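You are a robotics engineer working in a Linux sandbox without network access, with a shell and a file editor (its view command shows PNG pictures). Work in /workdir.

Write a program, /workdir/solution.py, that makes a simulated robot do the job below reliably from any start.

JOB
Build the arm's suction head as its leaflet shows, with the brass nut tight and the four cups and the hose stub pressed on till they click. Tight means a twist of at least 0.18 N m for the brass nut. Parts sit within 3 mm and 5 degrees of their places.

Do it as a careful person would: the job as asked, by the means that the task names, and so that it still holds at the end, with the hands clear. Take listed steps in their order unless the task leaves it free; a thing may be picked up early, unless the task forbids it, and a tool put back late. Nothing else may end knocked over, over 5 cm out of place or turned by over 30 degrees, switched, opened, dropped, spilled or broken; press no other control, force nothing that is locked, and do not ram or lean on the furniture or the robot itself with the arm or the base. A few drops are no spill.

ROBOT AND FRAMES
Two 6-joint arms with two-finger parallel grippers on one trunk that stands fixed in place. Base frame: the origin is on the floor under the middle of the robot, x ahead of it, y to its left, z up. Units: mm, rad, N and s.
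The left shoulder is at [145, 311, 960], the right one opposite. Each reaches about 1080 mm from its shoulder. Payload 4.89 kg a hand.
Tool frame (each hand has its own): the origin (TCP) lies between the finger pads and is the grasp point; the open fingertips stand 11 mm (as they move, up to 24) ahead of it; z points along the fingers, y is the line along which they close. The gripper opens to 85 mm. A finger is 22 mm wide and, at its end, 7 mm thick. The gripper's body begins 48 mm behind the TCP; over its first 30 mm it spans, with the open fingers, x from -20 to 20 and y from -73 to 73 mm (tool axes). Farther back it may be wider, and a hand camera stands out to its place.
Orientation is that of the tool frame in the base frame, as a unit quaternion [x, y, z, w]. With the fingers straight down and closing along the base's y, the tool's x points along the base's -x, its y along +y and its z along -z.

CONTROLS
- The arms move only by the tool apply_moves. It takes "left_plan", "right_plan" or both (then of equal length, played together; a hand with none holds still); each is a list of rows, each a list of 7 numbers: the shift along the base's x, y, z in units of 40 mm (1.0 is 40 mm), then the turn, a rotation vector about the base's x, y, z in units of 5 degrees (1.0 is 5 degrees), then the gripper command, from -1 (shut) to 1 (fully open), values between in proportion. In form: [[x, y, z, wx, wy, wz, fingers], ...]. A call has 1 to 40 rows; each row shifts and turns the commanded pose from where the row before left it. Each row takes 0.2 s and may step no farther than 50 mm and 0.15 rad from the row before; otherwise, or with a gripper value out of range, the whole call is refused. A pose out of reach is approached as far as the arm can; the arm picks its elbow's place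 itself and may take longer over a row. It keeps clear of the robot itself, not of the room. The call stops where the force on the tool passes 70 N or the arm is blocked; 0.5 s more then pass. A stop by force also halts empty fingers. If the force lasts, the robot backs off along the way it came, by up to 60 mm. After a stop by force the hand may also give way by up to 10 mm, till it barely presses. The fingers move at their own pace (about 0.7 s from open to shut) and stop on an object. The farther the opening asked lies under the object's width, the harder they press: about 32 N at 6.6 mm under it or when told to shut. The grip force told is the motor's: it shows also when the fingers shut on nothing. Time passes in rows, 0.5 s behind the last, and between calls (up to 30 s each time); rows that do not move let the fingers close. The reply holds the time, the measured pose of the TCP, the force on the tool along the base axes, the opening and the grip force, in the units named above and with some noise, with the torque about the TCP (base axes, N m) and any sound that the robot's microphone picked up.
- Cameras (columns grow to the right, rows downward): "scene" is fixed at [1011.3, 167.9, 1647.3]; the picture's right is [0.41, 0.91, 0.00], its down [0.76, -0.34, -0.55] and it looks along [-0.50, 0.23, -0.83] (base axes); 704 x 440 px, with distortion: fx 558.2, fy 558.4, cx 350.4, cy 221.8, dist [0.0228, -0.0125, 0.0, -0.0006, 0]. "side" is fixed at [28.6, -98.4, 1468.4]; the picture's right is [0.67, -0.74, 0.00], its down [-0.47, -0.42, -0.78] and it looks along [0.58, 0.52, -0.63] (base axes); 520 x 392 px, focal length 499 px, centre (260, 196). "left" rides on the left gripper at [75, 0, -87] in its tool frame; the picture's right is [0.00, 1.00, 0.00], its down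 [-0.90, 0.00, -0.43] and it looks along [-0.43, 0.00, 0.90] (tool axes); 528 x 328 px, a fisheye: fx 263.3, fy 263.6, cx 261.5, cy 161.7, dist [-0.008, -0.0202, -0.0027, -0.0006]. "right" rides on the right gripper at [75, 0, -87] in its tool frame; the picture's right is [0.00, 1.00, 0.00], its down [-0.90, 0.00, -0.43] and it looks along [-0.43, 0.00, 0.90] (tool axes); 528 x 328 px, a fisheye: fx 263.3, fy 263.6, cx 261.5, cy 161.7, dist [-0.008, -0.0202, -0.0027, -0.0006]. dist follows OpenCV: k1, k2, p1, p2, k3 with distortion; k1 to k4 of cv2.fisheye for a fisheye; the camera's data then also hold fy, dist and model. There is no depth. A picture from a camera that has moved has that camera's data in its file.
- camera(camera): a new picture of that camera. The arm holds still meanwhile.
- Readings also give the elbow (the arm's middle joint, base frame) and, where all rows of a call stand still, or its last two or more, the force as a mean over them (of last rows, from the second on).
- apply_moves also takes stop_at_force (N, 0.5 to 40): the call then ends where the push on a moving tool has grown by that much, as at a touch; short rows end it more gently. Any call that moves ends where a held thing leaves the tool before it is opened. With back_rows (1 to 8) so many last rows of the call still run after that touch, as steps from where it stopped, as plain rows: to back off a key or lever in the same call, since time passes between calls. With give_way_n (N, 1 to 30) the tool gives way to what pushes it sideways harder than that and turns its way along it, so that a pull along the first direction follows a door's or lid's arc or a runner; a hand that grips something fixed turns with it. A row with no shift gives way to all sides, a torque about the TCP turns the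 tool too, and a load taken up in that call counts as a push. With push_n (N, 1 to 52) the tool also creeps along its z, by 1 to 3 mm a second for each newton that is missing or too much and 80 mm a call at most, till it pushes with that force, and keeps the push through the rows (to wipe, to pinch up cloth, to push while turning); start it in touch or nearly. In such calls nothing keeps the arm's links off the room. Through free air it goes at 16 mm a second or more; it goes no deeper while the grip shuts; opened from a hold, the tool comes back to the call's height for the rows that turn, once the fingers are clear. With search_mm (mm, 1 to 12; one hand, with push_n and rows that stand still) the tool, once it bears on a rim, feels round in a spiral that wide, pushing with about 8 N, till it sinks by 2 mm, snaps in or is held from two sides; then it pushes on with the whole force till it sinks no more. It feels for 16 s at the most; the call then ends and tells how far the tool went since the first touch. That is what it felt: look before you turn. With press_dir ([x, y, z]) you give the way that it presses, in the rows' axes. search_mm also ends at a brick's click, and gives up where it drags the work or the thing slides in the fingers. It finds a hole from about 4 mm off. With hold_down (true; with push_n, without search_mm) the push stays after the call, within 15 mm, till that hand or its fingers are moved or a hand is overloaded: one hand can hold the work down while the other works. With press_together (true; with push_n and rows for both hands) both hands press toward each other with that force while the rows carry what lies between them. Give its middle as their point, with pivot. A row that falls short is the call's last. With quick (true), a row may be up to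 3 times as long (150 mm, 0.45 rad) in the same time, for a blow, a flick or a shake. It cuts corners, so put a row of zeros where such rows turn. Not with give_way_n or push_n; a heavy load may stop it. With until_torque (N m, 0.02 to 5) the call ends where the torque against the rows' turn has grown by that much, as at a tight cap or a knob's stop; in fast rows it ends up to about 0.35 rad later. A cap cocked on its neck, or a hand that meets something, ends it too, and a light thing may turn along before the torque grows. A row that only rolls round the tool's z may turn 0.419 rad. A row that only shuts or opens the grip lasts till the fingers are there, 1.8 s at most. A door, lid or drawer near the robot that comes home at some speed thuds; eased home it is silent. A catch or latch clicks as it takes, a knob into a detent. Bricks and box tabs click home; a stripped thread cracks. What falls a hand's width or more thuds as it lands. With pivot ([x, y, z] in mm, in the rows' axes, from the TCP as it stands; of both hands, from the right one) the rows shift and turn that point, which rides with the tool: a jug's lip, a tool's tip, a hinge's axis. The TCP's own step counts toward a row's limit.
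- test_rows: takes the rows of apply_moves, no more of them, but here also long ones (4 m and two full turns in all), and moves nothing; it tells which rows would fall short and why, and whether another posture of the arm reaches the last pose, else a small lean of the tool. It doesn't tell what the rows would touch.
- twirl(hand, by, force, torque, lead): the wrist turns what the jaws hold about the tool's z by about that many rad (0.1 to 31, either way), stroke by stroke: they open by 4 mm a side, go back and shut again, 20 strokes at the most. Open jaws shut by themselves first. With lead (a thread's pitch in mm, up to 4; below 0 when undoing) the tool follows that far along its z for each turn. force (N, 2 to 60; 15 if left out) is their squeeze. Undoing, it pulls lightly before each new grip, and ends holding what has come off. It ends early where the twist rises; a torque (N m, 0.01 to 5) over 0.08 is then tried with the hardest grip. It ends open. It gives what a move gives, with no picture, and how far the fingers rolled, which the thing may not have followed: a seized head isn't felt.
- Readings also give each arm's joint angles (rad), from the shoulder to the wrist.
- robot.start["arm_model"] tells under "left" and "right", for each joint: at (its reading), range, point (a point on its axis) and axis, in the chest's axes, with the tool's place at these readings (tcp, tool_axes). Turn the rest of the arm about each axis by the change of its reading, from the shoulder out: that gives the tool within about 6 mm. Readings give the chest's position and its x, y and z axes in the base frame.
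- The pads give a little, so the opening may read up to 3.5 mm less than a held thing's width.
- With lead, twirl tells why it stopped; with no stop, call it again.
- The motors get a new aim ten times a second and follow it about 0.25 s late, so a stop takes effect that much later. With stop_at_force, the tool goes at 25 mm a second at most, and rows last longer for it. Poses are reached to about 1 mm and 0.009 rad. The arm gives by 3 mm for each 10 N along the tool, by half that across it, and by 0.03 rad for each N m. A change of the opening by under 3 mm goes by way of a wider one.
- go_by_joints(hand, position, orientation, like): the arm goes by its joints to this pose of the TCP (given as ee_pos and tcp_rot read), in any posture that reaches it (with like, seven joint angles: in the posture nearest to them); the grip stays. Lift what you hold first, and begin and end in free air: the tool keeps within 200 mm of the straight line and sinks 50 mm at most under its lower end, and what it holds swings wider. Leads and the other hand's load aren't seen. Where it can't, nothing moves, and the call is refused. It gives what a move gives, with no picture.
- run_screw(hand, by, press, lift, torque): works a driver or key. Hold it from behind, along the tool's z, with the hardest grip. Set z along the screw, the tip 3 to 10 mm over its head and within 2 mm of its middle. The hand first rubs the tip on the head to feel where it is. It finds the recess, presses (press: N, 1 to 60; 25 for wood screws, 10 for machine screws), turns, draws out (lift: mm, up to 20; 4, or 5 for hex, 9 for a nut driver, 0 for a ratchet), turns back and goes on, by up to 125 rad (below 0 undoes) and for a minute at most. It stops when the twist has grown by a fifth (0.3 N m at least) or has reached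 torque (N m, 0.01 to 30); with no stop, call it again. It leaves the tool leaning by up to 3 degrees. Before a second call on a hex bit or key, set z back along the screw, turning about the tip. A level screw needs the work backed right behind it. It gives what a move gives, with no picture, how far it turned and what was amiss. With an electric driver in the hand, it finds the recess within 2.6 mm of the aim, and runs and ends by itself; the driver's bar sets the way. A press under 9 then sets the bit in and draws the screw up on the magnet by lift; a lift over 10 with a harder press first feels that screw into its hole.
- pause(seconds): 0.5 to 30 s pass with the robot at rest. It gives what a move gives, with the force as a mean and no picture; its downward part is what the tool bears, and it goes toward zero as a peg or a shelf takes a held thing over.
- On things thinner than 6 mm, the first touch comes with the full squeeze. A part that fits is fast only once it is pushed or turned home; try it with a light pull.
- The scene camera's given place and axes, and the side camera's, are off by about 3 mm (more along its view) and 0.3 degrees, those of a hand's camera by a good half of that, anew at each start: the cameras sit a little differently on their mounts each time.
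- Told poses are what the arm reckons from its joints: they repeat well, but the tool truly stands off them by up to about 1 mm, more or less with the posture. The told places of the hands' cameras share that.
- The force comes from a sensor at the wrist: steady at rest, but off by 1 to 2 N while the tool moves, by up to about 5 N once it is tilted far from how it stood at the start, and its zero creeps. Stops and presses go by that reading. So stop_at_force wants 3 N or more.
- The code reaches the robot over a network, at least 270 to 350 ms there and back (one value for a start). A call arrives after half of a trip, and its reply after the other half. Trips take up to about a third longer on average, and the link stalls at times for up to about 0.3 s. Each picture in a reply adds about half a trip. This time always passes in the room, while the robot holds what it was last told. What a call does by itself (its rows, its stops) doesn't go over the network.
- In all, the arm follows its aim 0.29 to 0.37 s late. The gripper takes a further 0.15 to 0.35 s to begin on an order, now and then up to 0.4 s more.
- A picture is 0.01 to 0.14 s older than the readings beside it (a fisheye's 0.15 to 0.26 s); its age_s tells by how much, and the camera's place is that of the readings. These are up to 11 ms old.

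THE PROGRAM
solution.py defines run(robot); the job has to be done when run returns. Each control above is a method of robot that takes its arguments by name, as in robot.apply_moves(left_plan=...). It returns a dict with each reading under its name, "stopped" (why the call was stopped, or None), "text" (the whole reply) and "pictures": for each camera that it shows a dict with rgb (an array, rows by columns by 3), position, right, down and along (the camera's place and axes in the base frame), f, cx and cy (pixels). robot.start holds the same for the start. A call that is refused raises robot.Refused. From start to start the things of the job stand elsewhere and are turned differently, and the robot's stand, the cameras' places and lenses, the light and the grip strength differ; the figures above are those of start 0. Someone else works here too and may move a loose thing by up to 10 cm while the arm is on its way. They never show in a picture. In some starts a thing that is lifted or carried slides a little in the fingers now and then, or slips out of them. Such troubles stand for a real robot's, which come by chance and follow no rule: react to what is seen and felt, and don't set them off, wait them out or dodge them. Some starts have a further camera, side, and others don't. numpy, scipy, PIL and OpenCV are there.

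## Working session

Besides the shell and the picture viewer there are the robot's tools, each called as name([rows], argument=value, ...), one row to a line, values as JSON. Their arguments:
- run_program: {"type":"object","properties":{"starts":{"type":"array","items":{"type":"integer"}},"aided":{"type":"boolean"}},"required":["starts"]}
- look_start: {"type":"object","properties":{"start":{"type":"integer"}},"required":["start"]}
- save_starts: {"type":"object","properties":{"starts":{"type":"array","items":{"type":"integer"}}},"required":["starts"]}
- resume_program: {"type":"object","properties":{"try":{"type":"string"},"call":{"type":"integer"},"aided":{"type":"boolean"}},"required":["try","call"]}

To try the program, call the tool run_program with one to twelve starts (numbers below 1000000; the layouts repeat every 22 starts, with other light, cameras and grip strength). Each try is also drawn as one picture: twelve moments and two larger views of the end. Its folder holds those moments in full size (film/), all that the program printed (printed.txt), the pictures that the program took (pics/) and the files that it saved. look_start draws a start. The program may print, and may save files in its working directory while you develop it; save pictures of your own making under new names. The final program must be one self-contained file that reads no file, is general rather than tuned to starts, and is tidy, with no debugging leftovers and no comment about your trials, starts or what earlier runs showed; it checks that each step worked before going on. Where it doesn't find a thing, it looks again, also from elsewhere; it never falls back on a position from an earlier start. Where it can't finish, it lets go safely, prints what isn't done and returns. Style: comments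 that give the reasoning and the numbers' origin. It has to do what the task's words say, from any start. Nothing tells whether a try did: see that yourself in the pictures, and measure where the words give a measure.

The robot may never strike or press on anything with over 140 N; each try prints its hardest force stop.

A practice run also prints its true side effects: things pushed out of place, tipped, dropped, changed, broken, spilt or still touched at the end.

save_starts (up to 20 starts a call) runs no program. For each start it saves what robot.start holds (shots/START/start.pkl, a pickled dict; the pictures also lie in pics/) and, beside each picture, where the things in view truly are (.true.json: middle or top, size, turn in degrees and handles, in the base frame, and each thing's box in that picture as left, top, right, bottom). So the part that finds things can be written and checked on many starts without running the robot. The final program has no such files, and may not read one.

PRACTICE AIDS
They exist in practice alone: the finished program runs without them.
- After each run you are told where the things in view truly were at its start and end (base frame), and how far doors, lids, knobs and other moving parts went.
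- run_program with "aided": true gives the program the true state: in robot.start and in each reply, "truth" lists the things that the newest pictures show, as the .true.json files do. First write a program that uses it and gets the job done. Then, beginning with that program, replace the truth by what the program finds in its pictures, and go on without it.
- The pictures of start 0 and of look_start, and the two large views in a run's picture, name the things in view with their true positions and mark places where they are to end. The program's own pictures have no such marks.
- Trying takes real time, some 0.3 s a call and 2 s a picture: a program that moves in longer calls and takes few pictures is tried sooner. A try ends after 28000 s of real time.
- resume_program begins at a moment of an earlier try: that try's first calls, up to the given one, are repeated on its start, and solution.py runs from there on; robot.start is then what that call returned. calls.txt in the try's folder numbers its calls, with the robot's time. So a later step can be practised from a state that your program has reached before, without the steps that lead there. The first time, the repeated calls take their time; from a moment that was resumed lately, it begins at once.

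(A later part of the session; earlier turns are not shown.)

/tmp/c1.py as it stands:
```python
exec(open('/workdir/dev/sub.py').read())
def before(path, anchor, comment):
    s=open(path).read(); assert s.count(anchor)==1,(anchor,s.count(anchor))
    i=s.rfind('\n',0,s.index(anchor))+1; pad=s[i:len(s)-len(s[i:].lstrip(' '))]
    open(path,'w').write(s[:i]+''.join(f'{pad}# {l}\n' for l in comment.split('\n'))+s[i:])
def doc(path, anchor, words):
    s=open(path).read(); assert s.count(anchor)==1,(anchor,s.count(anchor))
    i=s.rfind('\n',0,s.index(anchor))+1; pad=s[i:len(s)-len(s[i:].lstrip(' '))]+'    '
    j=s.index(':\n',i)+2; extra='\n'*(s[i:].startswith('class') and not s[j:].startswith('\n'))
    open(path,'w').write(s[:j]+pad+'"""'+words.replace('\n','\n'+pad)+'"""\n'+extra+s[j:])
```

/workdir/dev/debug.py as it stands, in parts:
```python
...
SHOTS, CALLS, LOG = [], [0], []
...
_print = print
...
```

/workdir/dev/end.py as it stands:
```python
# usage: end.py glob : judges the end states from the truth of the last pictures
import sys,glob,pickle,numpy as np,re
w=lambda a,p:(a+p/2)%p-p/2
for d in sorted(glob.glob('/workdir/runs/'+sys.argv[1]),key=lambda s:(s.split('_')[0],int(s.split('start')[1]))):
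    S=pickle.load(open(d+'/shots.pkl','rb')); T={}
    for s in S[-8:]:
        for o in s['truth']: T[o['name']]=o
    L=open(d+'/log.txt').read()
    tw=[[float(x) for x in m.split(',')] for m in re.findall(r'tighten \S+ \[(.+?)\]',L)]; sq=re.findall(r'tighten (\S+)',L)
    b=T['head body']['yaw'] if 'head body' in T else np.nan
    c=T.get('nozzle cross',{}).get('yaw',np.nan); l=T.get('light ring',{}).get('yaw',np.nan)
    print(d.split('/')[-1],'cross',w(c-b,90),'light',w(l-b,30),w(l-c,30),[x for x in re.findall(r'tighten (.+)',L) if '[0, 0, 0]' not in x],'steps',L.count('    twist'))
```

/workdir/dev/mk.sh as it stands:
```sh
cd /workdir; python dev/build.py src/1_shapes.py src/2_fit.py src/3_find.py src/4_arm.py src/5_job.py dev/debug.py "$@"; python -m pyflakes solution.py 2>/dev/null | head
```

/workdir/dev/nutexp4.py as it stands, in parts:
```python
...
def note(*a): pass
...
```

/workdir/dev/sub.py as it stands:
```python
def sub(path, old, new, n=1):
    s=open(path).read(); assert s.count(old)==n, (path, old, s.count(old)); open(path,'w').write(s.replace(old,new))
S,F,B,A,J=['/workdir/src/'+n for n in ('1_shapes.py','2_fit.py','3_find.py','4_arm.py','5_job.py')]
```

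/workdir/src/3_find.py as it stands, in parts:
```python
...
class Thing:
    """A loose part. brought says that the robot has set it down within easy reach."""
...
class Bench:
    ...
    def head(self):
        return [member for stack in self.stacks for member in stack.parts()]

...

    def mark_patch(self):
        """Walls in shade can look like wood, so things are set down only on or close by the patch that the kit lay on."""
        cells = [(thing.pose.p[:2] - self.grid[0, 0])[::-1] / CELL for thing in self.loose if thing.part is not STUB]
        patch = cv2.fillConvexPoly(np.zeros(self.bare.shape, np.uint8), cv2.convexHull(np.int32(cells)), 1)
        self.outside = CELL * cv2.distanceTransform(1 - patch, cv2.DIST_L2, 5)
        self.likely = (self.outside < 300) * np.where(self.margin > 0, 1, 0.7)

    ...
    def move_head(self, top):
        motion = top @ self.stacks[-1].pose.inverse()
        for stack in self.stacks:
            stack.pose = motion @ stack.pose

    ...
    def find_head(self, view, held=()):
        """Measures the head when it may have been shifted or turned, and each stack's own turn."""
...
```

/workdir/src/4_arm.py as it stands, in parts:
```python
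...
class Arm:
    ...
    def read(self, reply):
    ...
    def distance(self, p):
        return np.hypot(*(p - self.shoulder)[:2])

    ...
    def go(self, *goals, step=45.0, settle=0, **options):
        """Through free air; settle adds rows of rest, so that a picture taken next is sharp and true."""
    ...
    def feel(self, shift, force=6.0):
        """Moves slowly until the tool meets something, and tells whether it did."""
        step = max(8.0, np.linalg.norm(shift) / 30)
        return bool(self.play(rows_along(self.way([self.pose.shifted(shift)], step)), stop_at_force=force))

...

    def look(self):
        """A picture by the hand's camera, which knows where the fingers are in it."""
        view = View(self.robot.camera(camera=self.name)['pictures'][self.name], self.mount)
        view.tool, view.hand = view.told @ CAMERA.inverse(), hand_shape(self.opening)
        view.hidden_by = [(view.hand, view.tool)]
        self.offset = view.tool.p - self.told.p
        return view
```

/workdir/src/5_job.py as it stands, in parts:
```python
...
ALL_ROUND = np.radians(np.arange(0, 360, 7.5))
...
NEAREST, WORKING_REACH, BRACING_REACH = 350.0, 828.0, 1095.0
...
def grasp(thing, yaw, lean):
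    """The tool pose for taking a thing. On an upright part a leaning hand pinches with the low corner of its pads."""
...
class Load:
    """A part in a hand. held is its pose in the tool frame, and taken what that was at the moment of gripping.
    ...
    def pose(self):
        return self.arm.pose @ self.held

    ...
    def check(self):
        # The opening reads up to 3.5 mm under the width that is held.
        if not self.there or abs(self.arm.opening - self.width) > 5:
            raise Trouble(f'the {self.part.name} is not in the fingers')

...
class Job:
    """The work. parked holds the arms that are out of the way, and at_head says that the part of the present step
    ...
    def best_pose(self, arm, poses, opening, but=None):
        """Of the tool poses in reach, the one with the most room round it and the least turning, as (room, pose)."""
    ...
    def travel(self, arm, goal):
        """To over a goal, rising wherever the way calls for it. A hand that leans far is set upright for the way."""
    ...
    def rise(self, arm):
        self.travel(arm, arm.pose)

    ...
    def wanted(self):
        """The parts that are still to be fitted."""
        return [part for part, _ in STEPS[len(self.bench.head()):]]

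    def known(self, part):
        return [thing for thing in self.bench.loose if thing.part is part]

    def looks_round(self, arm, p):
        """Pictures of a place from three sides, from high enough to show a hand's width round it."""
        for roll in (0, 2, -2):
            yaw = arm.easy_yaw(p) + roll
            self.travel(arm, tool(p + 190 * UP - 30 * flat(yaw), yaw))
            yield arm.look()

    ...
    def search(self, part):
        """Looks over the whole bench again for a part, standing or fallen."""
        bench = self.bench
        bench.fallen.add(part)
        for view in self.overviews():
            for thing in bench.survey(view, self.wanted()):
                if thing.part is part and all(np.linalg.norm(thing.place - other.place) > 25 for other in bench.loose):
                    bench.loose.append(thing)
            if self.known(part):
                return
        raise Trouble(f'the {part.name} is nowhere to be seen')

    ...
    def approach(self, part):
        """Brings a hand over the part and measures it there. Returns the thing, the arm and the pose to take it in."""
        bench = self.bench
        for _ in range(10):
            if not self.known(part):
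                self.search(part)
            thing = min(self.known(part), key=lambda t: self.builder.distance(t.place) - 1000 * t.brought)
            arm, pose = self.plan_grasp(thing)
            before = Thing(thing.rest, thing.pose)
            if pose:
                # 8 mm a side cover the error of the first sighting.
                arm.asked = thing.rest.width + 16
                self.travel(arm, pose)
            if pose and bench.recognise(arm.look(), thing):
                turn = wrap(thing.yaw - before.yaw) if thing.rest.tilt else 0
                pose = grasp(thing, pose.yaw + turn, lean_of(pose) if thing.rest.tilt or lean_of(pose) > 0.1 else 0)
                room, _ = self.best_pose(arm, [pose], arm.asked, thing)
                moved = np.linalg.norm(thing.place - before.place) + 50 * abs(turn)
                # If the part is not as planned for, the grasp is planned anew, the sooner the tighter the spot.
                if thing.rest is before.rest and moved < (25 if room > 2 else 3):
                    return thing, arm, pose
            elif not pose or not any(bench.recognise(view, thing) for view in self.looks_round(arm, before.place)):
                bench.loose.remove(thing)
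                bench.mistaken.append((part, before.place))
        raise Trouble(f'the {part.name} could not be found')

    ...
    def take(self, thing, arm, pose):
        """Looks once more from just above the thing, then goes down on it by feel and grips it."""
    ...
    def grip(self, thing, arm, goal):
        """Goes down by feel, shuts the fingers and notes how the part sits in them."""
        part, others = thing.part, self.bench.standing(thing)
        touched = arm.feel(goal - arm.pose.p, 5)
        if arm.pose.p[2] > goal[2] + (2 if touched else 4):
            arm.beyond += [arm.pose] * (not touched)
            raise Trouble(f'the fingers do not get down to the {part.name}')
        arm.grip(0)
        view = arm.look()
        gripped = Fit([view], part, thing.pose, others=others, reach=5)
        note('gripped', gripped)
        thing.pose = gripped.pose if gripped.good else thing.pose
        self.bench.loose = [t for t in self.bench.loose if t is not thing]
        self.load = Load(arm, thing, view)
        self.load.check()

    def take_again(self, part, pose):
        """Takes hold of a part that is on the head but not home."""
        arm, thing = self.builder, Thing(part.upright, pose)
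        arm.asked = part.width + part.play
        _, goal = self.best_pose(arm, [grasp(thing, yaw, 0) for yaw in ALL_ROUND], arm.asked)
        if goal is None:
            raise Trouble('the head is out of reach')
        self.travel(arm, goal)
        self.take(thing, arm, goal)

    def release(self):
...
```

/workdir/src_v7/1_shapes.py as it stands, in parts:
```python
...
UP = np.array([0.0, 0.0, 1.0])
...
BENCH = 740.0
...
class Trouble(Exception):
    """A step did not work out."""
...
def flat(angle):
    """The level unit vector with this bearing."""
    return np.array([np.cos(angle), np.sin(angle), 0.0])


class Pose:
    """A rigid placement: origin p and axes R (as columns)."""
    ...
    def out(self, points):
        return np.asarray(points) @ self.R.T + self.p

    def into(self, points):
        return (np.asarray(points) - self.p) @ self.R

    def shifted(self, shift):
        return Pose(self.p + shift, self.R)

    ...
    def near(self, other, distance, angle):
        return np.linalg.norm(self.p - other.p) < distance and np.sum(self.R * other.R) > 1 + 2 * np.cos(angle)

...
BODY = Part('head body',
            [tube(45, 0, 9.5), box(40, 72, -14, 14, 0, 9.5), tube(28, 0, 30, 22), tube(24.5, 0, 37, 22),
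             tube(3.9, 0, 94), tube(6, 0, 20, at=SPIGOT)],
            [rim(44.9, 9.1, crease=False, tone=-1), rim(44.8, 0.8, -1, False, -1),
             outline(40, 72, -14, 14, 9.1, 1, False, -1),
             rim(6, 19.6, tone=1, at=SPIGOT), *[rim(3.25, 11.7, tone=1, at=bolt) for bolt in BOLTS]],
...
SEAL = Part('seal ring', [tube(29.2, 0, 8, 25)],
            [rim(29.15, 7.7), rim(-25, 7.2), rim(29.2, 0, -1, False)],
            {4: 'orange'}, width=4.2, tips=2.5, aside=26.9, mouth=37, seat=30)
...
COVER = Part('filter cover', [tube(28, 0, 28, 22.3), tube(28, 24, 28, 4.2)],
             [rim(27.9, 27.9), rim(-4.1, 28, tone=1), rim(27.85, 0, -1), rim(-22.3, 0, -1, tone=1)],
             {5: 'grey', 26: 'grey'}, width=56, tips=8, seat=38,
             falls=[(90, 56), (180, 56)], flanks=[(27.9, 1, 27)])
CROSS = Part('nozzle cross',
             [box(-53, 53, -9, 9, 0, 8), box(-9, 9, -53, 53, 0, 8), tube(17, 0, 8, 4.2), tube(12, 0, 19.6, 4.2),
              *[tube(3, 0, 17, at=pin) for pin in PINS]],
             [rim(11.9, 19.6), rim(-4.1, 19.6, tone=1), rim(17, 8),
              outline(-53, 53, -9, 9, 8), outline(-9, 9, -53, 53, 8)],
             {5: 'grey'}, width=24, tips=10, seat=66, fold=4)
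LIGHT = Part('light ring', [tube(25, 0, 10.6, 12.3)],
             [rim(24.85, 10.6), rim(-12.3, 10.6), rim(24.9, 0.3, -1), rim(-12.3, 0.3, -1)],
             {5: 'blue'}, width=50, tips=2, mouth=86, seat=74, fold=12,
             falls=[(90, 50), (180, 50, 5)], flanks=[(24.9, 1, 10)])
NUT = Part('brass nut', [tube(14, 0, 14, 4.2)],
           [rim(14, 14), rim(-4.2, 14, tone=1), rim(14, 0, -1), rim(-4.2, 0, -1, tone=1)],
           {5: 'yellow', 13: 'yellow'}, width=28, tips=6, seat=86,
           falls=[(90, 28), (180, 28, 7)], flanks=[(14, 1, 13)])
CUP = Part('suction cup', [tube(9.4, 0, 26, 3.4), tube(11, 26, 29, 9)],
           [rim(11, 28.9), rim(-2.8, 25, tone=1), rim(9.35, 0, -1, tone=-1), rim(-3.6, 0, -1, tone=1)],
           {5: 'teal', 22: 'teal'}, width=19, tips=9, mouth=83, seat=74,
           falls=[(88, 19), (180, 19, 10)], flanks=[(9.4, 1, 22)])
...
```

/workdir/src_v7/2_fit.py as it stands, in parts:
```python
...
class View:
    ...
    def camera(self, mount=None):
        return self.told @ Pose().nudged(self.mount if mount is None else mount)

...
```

View /workdir/runs/056_start0/film.png

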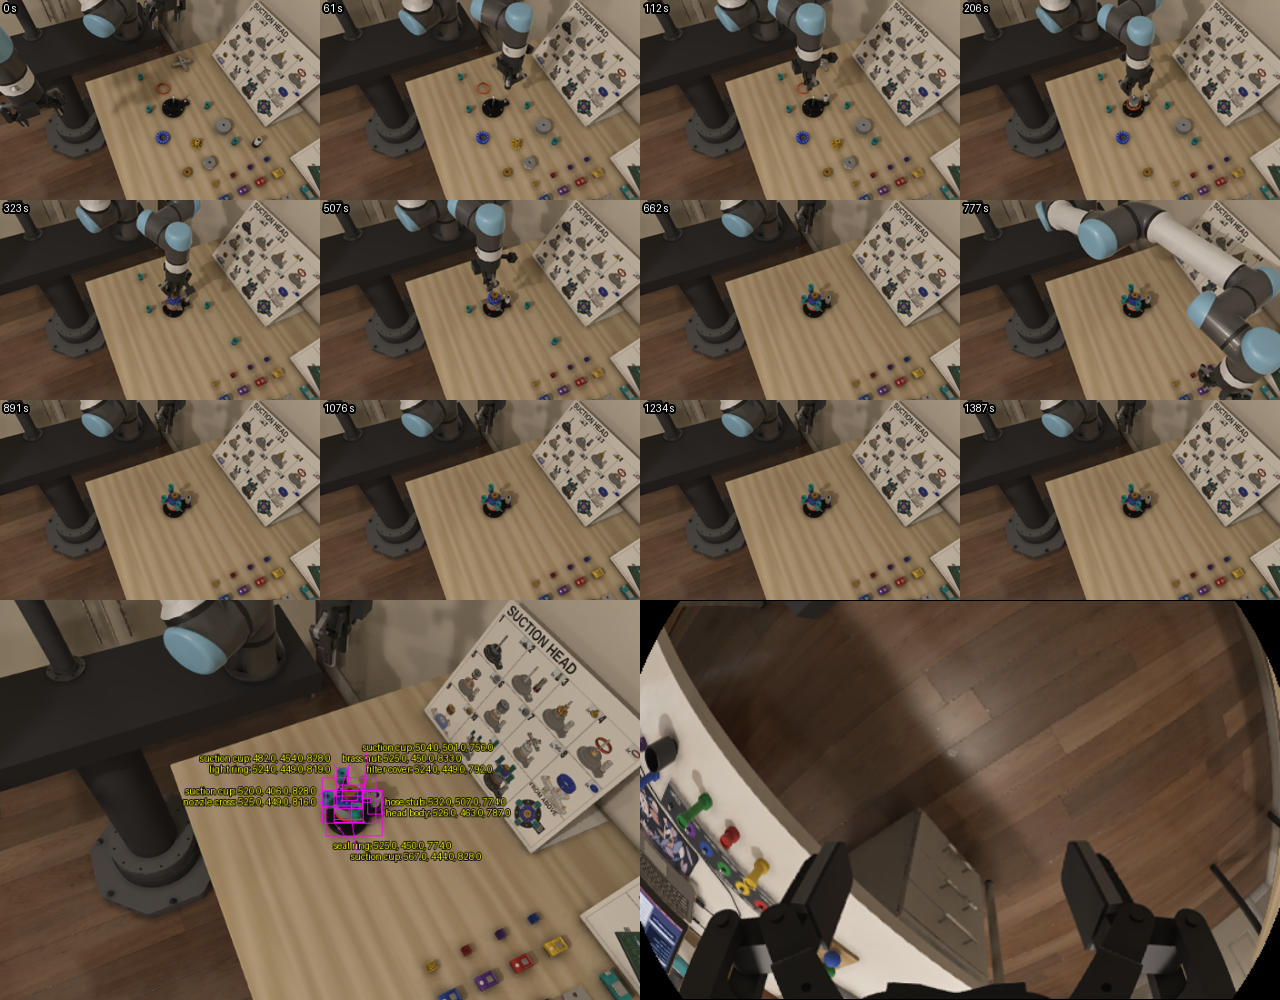

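```bash
cd /workdir; grep -n "=====" runs/056_start0/log.txt | tail -5; n=$(grep -n "===== suction" runs/056_start0/log.txt | tail -1 | cut -d: -f1); sed -n "$n,+110p" runs/056_start0/log.txt | cut -c1-200; python dev/end.py "056*"
```

```text
327:    ===== brass nut
436:    ===== suction cup
543:    ===== suction cup
582:    ===== suction cup
621:    ===== suction cup
    ===== suction cup
#307 t=602 l n=10  p=[378.9, 481.1, 1060.4] y=-145 F=[0.1, 0.1, 0.3] T=-0.01 w=27.1 
#308 shot 99 scene 
    plan suction cup left 25.0 room -2.65 distance 986.37
#309 t=612 l n=23  p=[1000.5, 707.3, 890.8] y=-12 F=[0.4, 1.1, -0.2] T=-0.1 w=35.2 
#310 shot 100 left 
    seen suction cup 88 0.66 [982.97 711.28 750.09] yaw 1.6 tilt 88.0 share 0.43/88
    seen suction cup 88 0.66 [1009.52  712.09  750.09] yaw -178.9 tilt 88.0 share 0.43/98
    seen suction cup 0 0.63 [1001.44  712.13  740.  ] yaw -0.0 tilt 0.0 share 0.41/58
    seen suction cup 180 0.62 [1002.24  711.43  769.  ] yaw 180.0 tilt 180.0 share 0.33/51
    seen suction cup 0 0.3 [1001.4   712.06  740.  ] yaw 108.0 tilt 0.0 share 0.41/58
    seen suction cup 88 0.51 [1014.29  712.55  750.09] yaw -0.4 tilt 88.0 share 0.76/63
    seen suction cup 88 0.51 [1042.64  712.14  750.09] yaw 178.6 tilt 88.0 share 0.70/63
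    seen suction cup 0 0.45 [1043.47  713.45  740.  ] yaw 0.0 tilt 0.0 share 0.31/58
    seen suction cup 180 0.45 [1041.62  711.83  769.  ] yaw 180.0 tilt 180.0 share 0.22/51
    plan suction cup left None room -inf distance 1011.96
#311 t=619 l n=21  p=[378.0, 480.8, 1060.1] y=-145 F=[0.5, 0.3, 0.4] T=0.01 w=35.2 
#312 shot 101 scene 
#313 t=625 l n=6  p=[546.2, 481.1, 1060.2] y=-157 F=[0.2, 0.1, 0.1] T=-0.01 w=35.2 
#314 shot 102 left 
#315 t=633 l n=7  p=[415.0, 612.0, 1060.1] y=-133 F=[0.7, -0.3, 0.5] T=-0.01 w=35.2 
#316 shot 103 left 
#317 t=640 l n=11  p=[675.8, 350.3, 1059.9] y=-174 F=[0.4, 0.3, 0.4] T=-0.02 w=35.2 
#318 shot 104 left 
    plan suction cup left 25.0 room -1.69 distance 944.85
#319 t=650 l n=21  p=[1001.0, 463.4, 890.4] y=-57 F=[-0.3, 1.2, 0.3] T=-0.1 w=35.2 
#320 shot 105 left 
    seen suction cup 88 0.57 [995.83 476.55 750.09] yaw -90.5 tilt 88.0 share 0.45/89
    seen suction cup 88 0.57 [995.86 450.33 750.09] yaw 90.4 tilt 88.0 share 0.51/68
    seen suction cup 0 0.5 [998.7  456.49 740.  ] yaw -0.0 tilt 0.0 share 0.29/58
    seen suction cup 180 0.5 [997.45 454.44 769.  ] yaw -180.0 tilt 180.0 share 0.27/51
    seen suction cup 0 0.3 [998.81 456.44 740.  ] yaw 18.0 tilt 0.0 share 0.29/58
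    seen suction cup 180 0.34 [997.85 477.25 769.  ] yaw 180.0 tilt 180.0 share 0.26/54
    seen suction cup 88 0.43 [988.75 486.22 750.09] yaw 14.8 tilt 88.0 share 0.35/54
    seen suction cup 88 0.43 [1015.93  490.42  750.09] yaw -179.6 tilt 88.0 share 0.42/57
    seen suction cup 0 0.35 [999.48 482.87 740.  ] yaw 0.0 tilt 0.0 share 0.16/64
    seen suction cup 180 0.32 [997.61 505.34 769.  ] yaw 180.0 tilt 180.0 share 0.13/62
    seen suction cup 0 0.31 [999.32 502.67 740.  ] yaw 0.0 tilt 0.0 share 0.16/61
    seen suction cup 88 0.34 [1127.6   456.32  750.09] yaw 0.2 tilt 88.0 share 0.54/98
    seen suction cup 88 0.34 [1157.41  456.67  750.09] yaw -178.6 tilt 88.0 share 0.36/96
    seen suction cup 0 0.33 [1102.  588.  740.] yaw 0.0 tilt 0.0 share 0.00/0
    seen suction cup 180 0.31 [1102.  588.  769.] yaw 180.0 tilt 180.0 share 0.00/0
    seen suction cup 88 0.34 [1159.88  594.19  750.09] yaw -156.3 tilt 88.0 share 0.47/86
    seen suction cup 88 0.34 [1133.81  584.11  750.09] yaw 35.5 tilt 88.0 share 0.45/73
#321 t=656 l n=18  p=[947.4, 462.2, 930.0] y=-169 F=[-0.2, 0.0, 0.4] T=-0.02 w=35.2 
#322 shot 106 left 
    seen suction cup 88 0.51 [992.68 475.94 750.09] yaw -89.8 tilt 88.0 share 0.68/81
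    seen suction cup 88 0.51 [992.93 447.54 750.09] yaw 90.6 tilt 88.0 share 0.59/64
    seen suction cup 180 0.42 [997.09 455.41 769.  ] yaw -180.0 tilt 180.0 share 0.21/67
    seen suction cup 0 0.41 [993.53 457.78 740.  ] yaw -0.0 tilt 0.0 share 0.35/71
    seen suction cup 0 0.3 [1007.18  458.02  740.  ] yaw 18.0 tilt 0.0 share 0.35/71
    plan suction cup left None room -inf distance 933.65
#323 t=662 l n=16  p=[378.5, 480.2, 1059.9] y=-145 F=[0.3, 0.1, 0.3] T=-0.01 w=35.2 
#324 shot 107 scene 
#325 t=669 l n=6  p=[545.8, 481.6, 1059.5] y=-157 F=[0.2, 0.0, 0.3] T=-0.01 w=35.2 
#326 shot 108 left 
#327 t=676 l n=7  p=[415.9, 611.3, 1059.8] y=-133 F=[0.0, -0.3, 0.4] T=-0.02 w=35.2 
#328 shot 109 left 
#329 t=684 l n=11  p=[675.0, 350.7, 1060.0] y=-174 F=[-0.3, 0.1, -0.2] T=-0.01 w=35.2 
#330 shot 110 left 
#331 t=691 l n=8  p=[415.8, 352.2, 1060.2] y=-169 F=[0.3, 0.3, 0.3] T=0.0 w=35.2 
#332 shot 111 left 
#333 t=698 l n=11  p=[675.5, 611.7, 1059.6] y=-151 F=[0.1, 0.0, 0.3] T=-0.01 w=35.2 
#334 shot 112 left 
    PRINT Trying again: the suction cup is nowhere to be seen.
#335 t=705 l n=3  p=[675.4, 611.5, 1059.9] y=-151 F=[0.2, -0.2, 0.1] T=-0.02 w=35.2 
#336 t=708 l n=9  p=[378.5, 480.0, 1060.0] y=-145 F=[0.0, 0.0, 0.4] T=0.0 w=35.2 
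#337 shot 113 scene 
    plan suction cup left 25.0 room -2.65 distance 986.37
#338 t=718 l n=23  p=[1000.8, 708.6, 889.8] y=-12 F=[0.3, 1.1, -0.6] T=-0.1 w=35.2 
#339 shot 114 left 
    seen suction cup 88 0.66 [982.91 710.9  750.09] yaw 2.3 tilt 88.0 share 0.56/88
    seen suction cup 88 0.66 [1019.54  714.02  750.09] yaw 176.7 tilt 88.0 share 0.60/68
    seen suction cup 0 0.63 [1001.22  712.55  740.  ] yaw -0.0 tilt 0.0 share 0.45/58
    seen suction cup 180 0.62 [1002.59  711.57  769.  ] yaw 180.0 tilt 180.0 share 0.37/51
    seen suction cup 0 0.3 [1001.32  712.34  740.  ] yaw 108.0 tilt 0.0 share 0.41/58
    plan suction cup left -25.0 room -3.43 distance 990.0
#340 t=725 l n=23  p=[995.0, 714.5, 890.6] y=-171 F=[0.1, 1.1, -0.9] T=-0.08 w=35.2 
#341 shot 115 left 
    seen suction cup 88 0.8 [1017.58  715.75  750.09] yaw -179.8 tilt 88.0 share 0.41/99
    seen suction cup 88 0.8 [990.26 711.23 750.09] yaw 7.7 tilt 88.0 share 0.44/98
    seen suction cup 88 0.69 [1025.63  712.51  750.09] yaw 178.0 tilt 88.0 share 0.45/99
    seen suction cup 88 0.69 [990.62 713.09 750.09] yaw -12.0 tilt 88.0 share 0.38/97
    seen suction cup 0 0.53 [1003.45  712.26  740.  ] yaw 0.0 tilt 0.0 share 0.38/72
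    seen suction cup 180 0.53 [1001.78  714.52  769.  ] yaw 180.0 tilt 180.0 share 0.29/68
    seen suction cup 88 0.48 [1029.07  723.61  750.09] yaw -88.9 tilt 88.0 share 0.62/68
    seen suction cup 88 0.48 [1028.64  703.01  750.09] yaw 87.8 tilt 88.0 share 0.54/99
    plan suction cup left None room -inf distance 1011.55
#342 t=732 l n=19  p=[379.2, 481.0, 1059.6] y=-145 F=[0.3, 0.1, -0.2] T=-0.01 w=35.2 
#343 shot 116 scene 
#344 t=739 l n=6  p=[546.0, 481.5, 1059.9] y=-157 F=[0.0, 0.4, 0.3] T=-0.03 w=35.2 
#345 shot 117 left 
#346 t=746 l n=7  p=[415.3, 611.8, 1060.1] y=-133 F=[0.5, -0.3, 0.1] T=-0.01 w=35.2 
#347 shot 118 left 
#348 t=754 l n=11  p=[675.9, 351.5, 1060.0] y=-174 F=[0.3, 0.2, 0.0] T=-0.03 w=35.2 
#349 shot 119 left 
    plan suction cup left 25.0 room -2.57 distance 946.93
#350 t=764 l n=22  p=[1003.0, 464.3, 890.8] y=-48 F=[0.2, 0.7, -0.4] T=-0.12 w=35.2 
#351 shot 120 left 
    seen suction cup 88 0.56 [995.51 475.6  750.09] yaw -90.0 tilt 88.0 share 0.44/88
    seen suction cup 88 0.56 [995.94 446.73 750.09] yaw 91.6 tilt 88.0 share 0.49/63
    seen suction cup 0 0.5 [999.87 457.31 740.  ] yaw 0.0 tilt 0.0 share 0.28/58
    seen suction cup 180 0.49 [997.99 455.61 769.  ] yaw -180.0 tilt 180.0 share 0.22/51
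    seen suction cup 0 0.3 [1011.35  456.59  740.  ] yaw 12.0 tilt 0.0 share 0.31/58
    seen suction cup 88 0.48 [989.23 478.14 750.09] yaw 16.1 tilt 88.0 share 0.40/65
    seen suction cup 88 0.48 [1016.17  490.66  750.09] yaw -179.7 tilt 88.0 share 0.36/53
    seen suction cup 0 0.45 [999.41 501.82 740.  ] yaw 0.0 tilt 0.0 share 0.25/55
    seen suction cup 180 0.44 [997.71 500.6  769.  ] yaw 180.0 tilt 180.0 share 0.18/55
    seen suction cup 88 0.38 [982.79 520.46 750.09] yaw -38.5 tilt 88.0 share 0.56/61
    seen suction cup 88 0.38 [1006.45  504.46  750.09] yaw 139.4 tilt 88.0 share 0.41/56
    seen suction cup 0 0.34 [1096.58  584.83  740.  ] yaw 0.0 tilt 0.0 share 0.26/23
056_start0 cross 0.0 light 0.0 0.0 ['31.6 14.72 [0.25, 0.26, 0.26]'] steps 6
056_start7 cross 1.0 light 1.0 0.0 ['41.0 3 [0.26, 0.27, 0.27]'] steps 7
056_start12 cross 1.0 light 3.0 2.0 ['41.1 3 [0.25, 0.26, 0.33]'] steps 10
056_start21 cross 0.0 light 0.0 0.0 ['34.5 3 [0.27, 0.28, 0.33]'] steps 11
056_start25 cross 0.0 light -2.0 -2.0 ['30.8 3 [0.26, 0.26, 0.27]'] steps 10
056_start30 cross -1.0 light 0.0 1.0 ['38.5 3 [0.25, 0.25, 0.3]'] steps 14
```

```bash
cd /workdir; sed -n "400,520p" runs/056_start0/log.txt | cut -c1-190 | grep -v "twist\|seen suction"; grep -n "PRINT" runs/056_start0/log.txt | head -3
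```

```text
#200 t=414 l n=2  p=[523.3, 449.6, 855.6] y=128 F=[0.5, 0.3, 0.9] T=0.01 w=28.8 
#201 shot 67 left 
    gripped [524.39 449.48 825.95] yaw 176.9 tilt 0.0 share 0.93/92
    brace -13.88 -133.12 984.71
#202 t=416 l n=2  p=[523.3, 449.6, 855.7] y=128 F=[0.4, 0.4, 0.5] T=0.0 w=37.2 
#203 t=418 l n=4  p=[523.4, 449.4, 855.0] y=-172 F=[0.4, 0.2, 0.3] T=0.01 w=37.2 
#204 t=420 l n=2  p=[523.4, 449.6, 855.1] y=-172 F=[0.2, 0.8, 1.2] T=0.0 w=28.8 
#205 t=422 l n=2  p=[523.5, 449.6, 855.1] y=-172 F=[0.3, 0.6, 1.1] T=-0.02 w=37.2 
#206 t=423 l n=2  p=[523.5, 449.6, 855.1] y=-168 F=[0.3, 0.1, 0.2] T=-0.01 w=37.2 
#207 t=425 l n=2  p=[523.5, 449.6, 855.2] y=-168 F=[-0.3, 0.3, 0.3] T=0.0 w=28.8 
#208 t=427 l n=2  p=[523.5, 449.6, 855.2] y=-168 F=[0.3, 0.1, 0.5] T=-0.01 w=36.8 
#209 t=428 l n=2  p=[523.5, 449.7, 855.2] y=-164 F=[0.0, 0.0, 0.4] T=-0.01 w=36.8 
#210 t=430 l n=2  p=[523.5, 449.7, 855.3] y=-164 F=[0.8, -0.1, 0.4] T=0.0 w=28.8 
#211 t=432 l n=2  p=[523.6, 449.7, 855.3] y=-164 F=[0.4, 0.3, 0.3] T=0.0 w=36.8 
#212 t=433 l n=2  p=[523.6, 449.7, 855.3] y=-160 F=[0.8, 0.3, 0.1] T=-0.01 w=36.8 
#213 t=435 l n=2  p=[523.6, 449.7, 855.4] y=-160 F=[0.4, 0.7, -0.1] T=0.0 w=28.3 
#214 t=437 l n=3 {'push_n': 14.72} p=[523.7, 449.7, 854.9] y=-160 F=[-3.1, -0.1, 14.9] T=0.09 w=28.3 
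#215 t=438 l n=2 {'push_n': 14.72} p=[523.9, 450.2, 854.7] y=-162 F=[1.2, 0.3, 12.4] T=0.26 w=28.3 
#216 t=440 l n=2 {'push_n': 14.72} p=[523.8, 450.1, 854.6] y=-165 F=[0.0, -1.8, 14.8] T=0.21 w=28.3 
#217 t=441 l n=2 {'push_n': 14.72} p=[523.8, 450.1, 854.5] y=-167 F=[0.0, -1.2, 14.9] T=0.26 w=28.3 
#218 t=443 l n=2 {'push_n': 14.72} p=[523.9, 450.0, 854.4] y=-169 F=[-0.5, -1.7, 14.7] T=0.22 w=28.3 
#219 t=444 l n=2 {'push_n': 14.72} p=[524.0, 450.2, 854.2] y=-172 F=[-0.5, 1.4, 14.5] T=0.23 w=28.3 
#220 t=445 l n=2 {'push_n': 14.72} p=[523.8, 450.0, 854.0] y=-174 F=[1.1, 1.3, 13.9] T=0.25 w=28.3 
    tighten 31.6 14.72 [0.25, 0.26, 0.26]
#221 t=448 l n=2  p=[523.8, 450.0, 854.0] y=-175 F=[0.5, 0.0, 0.3] T=-0.01 w=36.4 
#222 t=449 l n=4  p=[523.2, 449.3, 878.9] y=-175 F=[0.1, -0.2, 0.0] T=-0.01 w=36.4 
#223 shot 68 left 
    head [524.24 449.02 740.  ] yaw 173.4 tilt 0.0 share 0.89/177
    placed [524.39 449.69 826.21] yaw 173.4 tilt 0.4 share 0.90/91 [0.2 0.7 0.2] True
    placed [523.85 449.76 827.37] yaw 173.4 tilt 0.4 share 0.90/91 [-0.4  0.7  1.4] True
    ===== suction cup
    plan suction cup left 15.0 room 15.0 distance 258.52
#224 t=453 l n=8  p=[313.7, 385.3, 885.8] y=-173 F=[0.4, -0.3, 1.0] T=-0.01 w=35.2 
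#225 shot 69 left 
#226 t=455 l n=4  p=[323.0, 380.6, 805.2] y=-173 F=[-0.3, -0.4, 0.6] T=-0.01 w=35.2 
#227 shot 70 left 
    close [325.42 380.75 740.  ] yaw 0.0 tilt 0.0 share 0.96/68
#228 t=458 l n=4 {'stop_at_force': 5} p=[323.2, 380.9, 776.0] y=-173 F=[0.1, -0.8, 0.5] T=-0.02 w=35.2 
#229 t=460 l n=2  p=[323.2, 380.9, 776.1] y=-173 F=[0.0, -0.6, 0.9] T=-0.02 w=19.9 
#230 shot 71 left 
    gripped [325.19 380.77 740.  ] yaw 0.0 tilt 0.0 share 0.88/57
    set down [407. 575. 776.] lean 15.02 room 15.0
#231 t=464 l n=12  p=[405.7, 576.6, 818.6] y=-172 F=[0.3, -0.6, 0.4] T=-0.05 w=19.9 
#232 shot 72 left ['suction cup [407.0, 576.0, 797.0] -79.0 t1']
    snapshot 0 0.67
    held [407.88 576.21 782.83] yaw 0.3 tilt 0.4 share 0.86/57 [0.02 0.02 0.  ]
#233 t=468 l n=7 {'stop_at_force': 5} p=[406.6, 576.8, 776.4] y=-172 F=[0.5, 0.2, 2.4] T=0.0 w=19.9 stopped in row 7 (left hand): the force on the tool changed by as much as was asked
    touched at [408.7887961  576.47555386 740.6301241 ] height 0.55 tilt 0.51
#234 t=470 l n=2  p=[406.5, 576.7, 776.4] y=-172 F=[0.0, 0.0, 1.1] T=0.01 w=27.1 
#235 t=472 l n=6  p=[406.3, 576.5, 886.6] y=-172 F=[0.2, 0.1, 0.7] T=-0.01 w=27.1 
    plan suction cup left 0.0 room 15.0 distance 382.2
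#236 t=474 l n=4  p=[408.2, 577.4, 886.9] y=-172 F=[0.1, 0.3, -0.4] T=0.0 w=35.2 
#237 shot 73 left 
#238 t=476 l n=4  p=[407.7, 577.5, 803.1] y=-172 F=[0.6, 0.5, 0.9] T=-0.01 w=35.2 
#239 shot 74 left 
    close [408.58 576.35 740.  ] yaw -0.0 tilt 0.0 share 0.99/71
#240 t=479 l n=4 {'stop_at_force': 5} p=[407.7, 577.4, 773.6] y=-172 F=[0.5, 0.6, 1.0] T=-0.01 w=35.2 
#241 t=481 l n=2  p=[407.6, 577.3, 773.6] y=-172 F=[0.4, 0.6, 0.5] T=0.0 w=19.9 
#242 shot 75 left 
    gripped [409.02 576.69 740.  ] yaw 0.0 tilt 0.0 share 0.85/60
    room 8.44
#243 t=485 l n=12  p=[480.6, 454.3, 894.0] y=174 F=[0.1, 0.1, 0.6] T=-0.02 w=0.0 heard: thud stopped in row 12 (left hand): the held thing left the tool
    PRINT Trying again: the left arm was stopped in row 12 (left hand): the held thing left the tool; the commanded pose is now the measured one.
#244 t=487 l n=2  p=[480.6, 454.3, 894.0] y=174 F=[0.3, 0.6, 0.8] T=-0.02 w=26.8 
#245 t=489 l n=3  p=[480.6, 454.3, 894.0] y=174 F=[0.1, 0.7, 0.1] T=-0.02 w=26.8 
#246 t=490 l n=3  p=[480.6, 454.3, 894.0] y=174 F=[0.1, 0.2, 0.3] T=-0.02 w=26.8 
#247 shot 76 left 
    head [524.89 449.47 740.  ] yaw 173.4 tilt 0.0 share 0.82/154
    placed [482.41 454.38 814.12] yaw 173.4 tilt 0.1 share 0.18/71 [ 0.2 -0.   0.1] False
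    placed [482.64 454.37 815.75] yaw 173.4 tilt 0.4 share 0.28/71 [ 0.5 -0.   1.8] False
#248 t=494 l n=7  p=[551.3, 460.3, 929.8] y=-160 F=[0.2, 0.6, 0.0] T=-0.01 w=26.8 
#249 shot 77 left 
    head [524.21 448.61 740.  ] yaw 173.3 tilt 0.0 share 0.72/257
    placed [481.57 453.39 813.97] yaw 173.3 tilt 0.2 share 0.31/58 [ 0.1 -0.3 -0. ] False
    placed [481.71 453.21 815.46] yaw 173.3 tilt 0.2 share 0.31/58 [ 0.2 -0.4  1.5] False
#250 t=499 l n=17  p=[501.7, 470.7, 929.8] y=-45 F=[0.9, 0.7, 0.0] T=0.0 w=26.8 
#251 shot 78 left 
    head [524.5  448.74 740.  ] yaw 173.1 tilt 0.0 share 0.71/257
    placed [481.82 453.98 814.01] yaw 173.1 tilt 0.1 share 0.07/70 [0.  0.1 0. ] False
    placed [481.88 453.9  816.97] yaw 173.1 tilt 0.1 share 0.11/70 [ 0.1 -0.   3. ] False
#252 t=507 l n=31  p=[522.1, 418.7, 929.9] y=86 F=[0.2, 0.7, 0.3] T=-0.02 w=26.8 
#253 shot 79 left 
    head [524.49 449.24 740.  ] yaw 172.8 tilt 0.0 share 0.76/262
    placed [481.84 454.61 814.  ] yaw 172.8 tilt 0.0 share 0.16/68 [ 0. -0. -0.] False
    placed [481.9  454.68 815.48] yaw 172.8 tilt 0.1 share 0.16/68 [0.1 0.1 1.5] False
    plan suction cup left 0.0 room -1.46 distance 423.39
#254 t=511 l n=14  p=[481.3, 453.9, 885.0] y=174 F=[0.2, 0.8, 0.6] T=0.0 w=34.8 
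#255 shot 80 left 
    plan suction cup left 0.0 room 15.0 distance 443.14
#256 t=516 l n=8  p=[496.7, 351.7, 884.9] y=-142 F=[0.5, 0.5, 0.4] T=-0.01 w=34.8 
#257 shot 81 left 
#258 t=519 l n=4  p=[496.6, 351.6, 803.8] y=-143 F=[0.6, 0.2, 0.9] T=0.01 w=34.8 
#259 shot 82 left 
    close [497.   351.46 740.  ] yaw 0.0 tilt 0.0 share 0.97/71
#260 t=522 l n=4 {'stop_at_force': 5} p=[496.5, 351.9, 773.3] y=-143 F=[0.2, 0.7, 0.7] T=0.01 w=34.8 
#261 t=523 l n=2  p=[496.4, 352.0, 773.2] y=-143 F=[0.3, 0.6, 1.0] T=0.0 w=19.9 
#262 shot 83 left 
    gripped [497.41 351.77 740.  ] yaw 0.0 tilt 0.0 share 0.88/60
    room 8.23
74:    PRINT Trying again: the left arm was stopped in row 7 (left hand): the held thing left the tool; the commanded pose is now the measured one.
472:    PRINT Trying again: the left arm was stopped in row 12 (left hand): the held thing left the tool; the commanded pose is now the measured one.
685:    PRINT Trying again: the suction cup is nowhere to be seen.
```

```bash
cd /workdir; ls dev; cat dev/debug.py; cat dev/chaos.py
```

```text
a.png
aided.py
askew.py
b.png
build.py
c.png
chaos.py
col.py
dbg.py
debug.py
end.py
explib.py
final.py
fix0.npy
fix1.npy
flip.py
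flip_x.py
geo.py
grip.py
hist.py
lg.sh
meas.py
mk.sh
mkflip.py
mock.py
nut2.py
nutexp.py
nutexp2.py
nutexp3.py
nutexp4.py
nutexp5.py
nutexp6.py
off.py
ov.py
ov0.png
ov12.png
ov18.png
ov6.png
plan.py
probe.py
reach.py
sheet.py
show.py
show2.py
slide.py
solution_047.py
sub.py
t1.py
t10.py
t11.py
t12.py
t13.py
t2.py
t3.py
t4.py
t5.py
t6.py
t7.py
t8.py
t9.py
tb.py
test1.py
test2.py
test3.py
test4.py
test5.py
tfind.py
tlib.py
tlib2.py
truth.py
under.py
yaws.py
zoom.py


import pickle, traceback
SHOTS, CALLS, LOG = [], [0], []
def note(*a):
    LOG.append('    ' + ' '.join(str(round(float(x), 2) if isinstance(x, (float, np.floating)) else x) for x in a))
_print = print
def print(*a):
    note('PRINT', *a); _print(*a)
Fit.__repr__ = lambda self: (f'{self.pose.p.round(2)} yaw {np.degrees(self.pose.yaw):.1f} tilt {np.degrees(self.pose.tilt):.1f} share {self.share:.2f}/{self.count}')
class Spy:
    def __init__(self, robot):
        self.robot, self.start, self.Refused = robot, robot.start, robot.Refused
    def apply_moves(self, **k):
        r = self.robot.apply_moves(**k); CALLS[0] += 1
        n = 'left' if 'left_plan' in k else 'right'
        extra = ' '.join(l.split('; the commanded')[0][:200] for l in r['text'].split('\n') if not l.startswith(('left', 'right', 'chest', 't:', 'truth')))
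        o = {a: b for a, b in k.items() if 'plan' not in a}
        y = np.degrees(Pose(R=Rotation.from_quat(r[n + '_tcp_rot']).as_matrix()).yaw)
        LOG.append(f"#{CALLS[0]} t={r['t']:.0f} {n[0]} n={len(k[n + '_plan'])} {o or ''} p={r[n + '_ee_pos']} y={y:.0f} F={r[n + '_contact_force']} T={r[n+'_ft_torque'][2]} w={r[n + '_width']} {extra}")
        return r
    def camera(self, camera):
        r = self.robot.camera(camera=camera); CALLS[0] += 1
        arm = {a.name: a for a in (JOB[0].builder, JOB[0].helper)}.get(camera)
        T = r.get('truth') or []
        T = T['things'] if isinstance(T, dict) else T
        SHOTS.append(dict(r['pictures'][camera], tag=f'#{CALLS[0]}', cam=camera, width=arm and arm.opening, mount=arm.mount if arm else np.zeros(6), truth=T))
        near = [f"{o['name']} {o['centre']} {o['yaw']} t{o['tilt']}" for o in T if arm and np.hypot(*(np.array(o['centre']) - arm.told.p)[:2]) < 32 and JOB[0].load and o['name'] == JOB[0].load.part.name]
        LOG.append(f'#{CALLS[0]} shot {len(SHOTS) - 1} {camera} {near or ""}')
        return r
JOB = []
_init = Job.__init__
def init(self, robot):
    JOB.append(self); _init(self, robot)
Job.__init__ = init
_run = run
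def run(robot):
    try:
        _run(Spy(robot))
    except Exception:
        LOG.append(traceback.format_exc()); _print(LOG[-1])
    open('log.txt', 'w').write('\n'.join(LOG) + '\n')
    pickle.dump(SHOTS, open('shots.pkl', 'wb'))

# practice only: lets each part fall once, to exercise the recovery
RNG = np.random.default_rng(0); DROPPED = {}
def _truth(job, part):
    job.robot.camera(camera='scene'); T = SHOTS[-1]['truth']
    return [(o['centre'], o['tilt']) for o in T if o['name'] == part.name and o['centre'][2] < 775]
_fetch = Job.fetch
def fetch(self, part):
    _fetch(self, part)
    key = (part, len(self.bench.head()))
    if key in DROPPED or RNG.random() > CHANCE.get(part, 1):
        DROPPED[key] = 1
        return
    DROPPED[key] = 1
    arm, load = self.builder, self.load
    spots = self.bench.free_spots(part, load.pose.p, [(arm, 760)])
    p = spots[RNG.integers(min(4, len(spots)))] if spots else load.pose.p
    lean = np.radians(RNG.uniform(10, 30 if part in (CROSS, BODY) else 62)) + lean_of(arm.pose) * 0.4
    yaw = arm.easy_yaw(p) + RNG.uniform(-1.2, 1.2)
    self.travel(arm, tool(p + 60 * UP, yaw, lean))
    arm.grip(load.width + 14); note('DROPPED', part.name, load.pose.p.round(), 'lean', np.degrees(lean)); arm.grip(0)
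    t = _truth(self, part); note('TRUTH', t); _print('  drop', part.name[-8:], [(round(np.linalg.norm((c - load.pose.p)[:2])), tilt) for c, tilt in t if np.linalg.norm((c - load.pose.p)[:2]) < 400][:4 if part is CUP else 1])
    load.check()
Job.fetch = fetch
CHANCE = {CROSS: 0.3, SEAL: 0.5, CUP: 0.6}
_get_ready = Job.get_ready
def get_ready(self):
    global RNG
    RNG = np.random.default_rng(int(abs(sum(self.robot.start['left_ee_pos'])) * 10) + SEED); _get_ready(self)
Job.get_ready = get_ready
SEED = 0
def print(*a):
    note('PRINT', *a); _print(str(a[0]).replace('Trying again', '  again')[:110])
```

```bash
cd /workdir; cat > /tmp/c8.py <<'EOF'
exec(open('/tmp/c1.py').read())
sub(J,'''        bench = self.bench
        for _ in range(10):
            if not self.known(part):
                self.search(part)
''','''        bench = self.bench
        maybe_hidden = bench.stacks and part in bench.fallen
        for _ in range(10):
            if not self.known(part):
                if maybe_hidden:
                    maybe_hidden = self.shift_head()
                self.search(part)
''')
sub(J,'''                if thing.rest is before.rest and moved < (25 if room > 2 else 3):
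                    return thing, arm, pose
''','''                if thing.rest is before.rest and moved < (25 if room > 2 else 3):
                    if room > -2 or not bench.by_head(thing.place):
                        return thing, arm, pose
                    self.shift_head()
''')
sub(J,"maybe_hidden = self.shift_head()","maybe_hidden = False\n                    self.shift_head()")
sub(J,'''    def take_again(self, part, pose):
        """Takes hold of a part that is on the head but not home."""
        arm, thing = self.builder, Thing(part.upright, pose)
        arm.asked = part.width + part.play
        _, goal = self.best_pose(arm, [grasp(thing, yaw, 0) for yaw in ALL_ROUND], arm.asked)
        if goal is None:
            raise Trouble('the head is out of reach')
        self.travel(arm, goal)
        self.take(thing, arm, goal)
''','''    def reach_for(self, thing):
        """Brings the builder over a thing on the head and returns the pose to take it in."""
        arm = self.builder
        arm.asked = thing.part.width + thing.part.play
        _, goal = self.best_pose(arm, [grasp(thing, yaw, 0) for yaw in ALL_ROUND], arm.asked)
        if goal is None:
            raise Trouble('the head is out of reach')
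        self.travel(arm, goal)
        return goal

    def take_again(self, part, pose):
        """Takes hold of a part that is on the head but not home."""
        thing = Thing(part.upright, pose)
        self.take(thing, self.builder, self.reach_for(thing))

    def shift_head(self):
        """Moves the head aside, just off the bench, to bare a part that has fallen against it. It comes a third of
        the way back, in case it has pushed the part along."""
        arm, bench = self.builder, self.bench
        if not any(bench.find_head(view) for view in self.looks_round(arm, bench.stacks[0].pose.p)):
            raise Trouble('the head is not to be seen')
        shift = bench.way_out(lambda p: NEAREST < arm.distance(p) < WORKING_REACH)
        note('SHIFT HEAD', shift)
        if shift is None:
            return
        # It is held by its shaft or, once that is on, by the nut: either way 2 mm over the hub of the cross.
        top = BODY if NUT in self.wanted() else NUT
        goal = self.reach_for(Thing(top.upright, bench.stacks[0].pose.shifted((NUT.seat + 2 - top.tips) * UP)))
        arm.feel(goal.p - arm.pose.p, 5)
        arm.grip(0)
        if abs(arm.opening - top.width) < 4 and arm.pose.near(goal, 3, 0.1):
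            arm.go(arm.pose.shifted(4 * UP))
            if not arm.feel(shift):
                arm.feel(-shift / 3)
            arm.feel(-10 * UP, 5)
        arm.grip(top.width + top.play)
        bench.move_head(bench.stacks[-1].pose.shifted((arm.pose.p - goal.p) * [1, 1, 0]))
        self.rise(arm)
''')
sub(J,'''        arm.grip(0)
        view = arm.look()
        gripped = Fit''','''        arm.grip(0)
        if abs(arm.opening - thing.rest.width) > 5:
            arm.grip(max(arm.opening, thing.rest.width) + part.play)
            raise Trouble(f'the fingers do not close on the {part.name}')
        view = arm.look()
        gripped = Fit''')
sub(J,'''        self.load = Load(arm, thing, view)
        self.load.check()
''','''        self.load = Load(arm, thing, view)
''')
sub(B,'''    def mark_patch(self):''','''    def by_head(self, place):
        """Whether the head may be in the way of a hand here: 55 mm for the cross and 75 for the gripper's body."""
        return any(np.hypot(*(place - stack.pose.p)[:2]) < 130 for stack in self.stacks)

    def way_out(self, in_reach):
        """The shift of the head, 90 mm or else 50, along which its base plate has the most room. None if it has none."""
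        body, grid = self.stacks[0].pose, self.grid[::4, ::4]
        points = np.vstack([self.clutter, *[thing.pose.out(thing.part.skin) for thing in self.loose]])
        points = points[np.hypot(*(points - body.p)[:, :2].T) < 300] * [1, 1, 0] + (BENCH + 5) * UP
        for length in (90, 50):
            ring = (abs(np.linalg.norm(grid - body.p[:2], axis=2) - length) < 4) & (self.outside[::4, ::4] < 70)
            shifts = [np.append(end - body.p[:2], 0) for end in grid[ring] if in_reach(np.append(end, BENCH))]
            rooms = [min(BODY.distance(body.shifted(t * shift).into(points)).min(initial=200) for t in (0.3, 0.65, 1))
                     for shift in shifts]
            if max(rooms, default=0) > 3:
                return shifts[np.argmax(rooms)]
        return None

    def mark_patch(self):''')
EOF
python /tmp/c8.py; grep -n "def check" -A5 src/5_job.py | head -8; sh dev/mk.sh
```

```text
64:    def check(self):
65-        # The opening reads up to 3.5 mm under the width that is held.
66-        if not self.there or abs(self.arm.opening - self.width) > 5:
67-            raise Trouble(f'the {self.part.name} is not in the fingers')
68-
69-    def measure(self, view, others):
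--
94:    def check_unmoved(self, view, others):
```

```bash
cd /workdir; cat > /tmp/c9.py <<'EOF'
exec(open('/tmp/c1.py').read())
sub(J,'''        # The opening reads up to 3.5 mm under the width that is held.
        if not self.there or abs(self.arm.opening - self.width) > 5:
''','''        if not self.arm.holds(self.width):
''')
sub(J,"if abs(arm.opening - thing.rest.width) > 5:","if not arm.holds(thing.rest.width):")
sub(J,"if abs(arm.opening - top.width) < 4 and","if arm.holds(top.width) and")
sub(A,'''    def look(self):''','''    def holds(self, width):
        """Whether the shut fingers have something of this width. The opening may read 3.5 mm under it."""
        return max(width - 5, 0.4 * width) < self.opening < width + 5

    def look(self):''')
EOF
python /tmp/c9.py
cat > dev/chaos2.py <<'EOF'

# practice only: lets parts fall by the head, to exercise the recovery
RNG = np.random.default_rng(0); DROPPED = {}
def _truth(job, part):
    job.robot.camera(camera='scene'); T = SHOTS[-1]['truth']
    return [(o['centre'], o['tilt']) for o in T if o['name'] == part.name]
_fetch = Job.fetch
def fetch(self, part):
    _fetch(self, part)
    key = (part, len(self.bench.head()))
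    if key in DROPPED or RNG.random() > CHANCE.get(part, 0.35):
        DROPPED[key] = 1
        return
    DROPPED[key] = 1
    arm, load = self.builder, self.load
    middle = self.bench.stacks[0].pose.p
    off = RNG.uniform(35, 70) * flat(RNG.uniform(0, 7))
    p = middle + off - (load.pose.p - arm.pose.p) * [1, 1, 0]
    self.at_head = True
    self.travel(arm, Pose(p + 60 * UP, arm.pose.R))
    arm.grip(load.width + 14); note('DROPPED', part.name, load.pose.p.round()); arm.grip(0)
    t = _truth(self, part); note('TRUTH', t)
    _print('  drop', part.name[-8:], round(np.linalg.norm(off)), [(round(np.linalg.norm((c - middle)[:2])), round(c[2]), tilt) for c, tilt in t if np.linalg.norm((c - middle)[:2]) < 300 and not (part is CUP and abs(c[2] - 828) < 2)][:4])
    load.check()
Job.fetch = fetch
CHANCE = {CROSS: 0.15, SEAL: 0.2, CUP: 0.5, COVER: 0.2, LIGHT: 0.2}
_get_ready = Job.get_ready
def get_ready(self):
    global RNG
    RNG = np.random.default_rng(int(abs(sum(self.robot.start['left_ee_pos'])) * 10) + SEED); _get_ready(self)
Job.get_ready = get_ready
_shift = Job.shift_head
def shift_head(self):
    a = self.bench.stacks[0].pose.p; _shift(self); _print('  shift', (self.bench.stacks[0].pose.p - a).round()[:2])
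Job.shift_head = shift_head
SEED = 0
def print(*a):
    note('PRINT', *a)
    if 'not in the fingers' not in a[0]: _print(str(a[0]).replace('Trying again', '  again')[:110])
EOF
sh dev/mk.sh dev/chaos2.py
```

```text
(no output)
```

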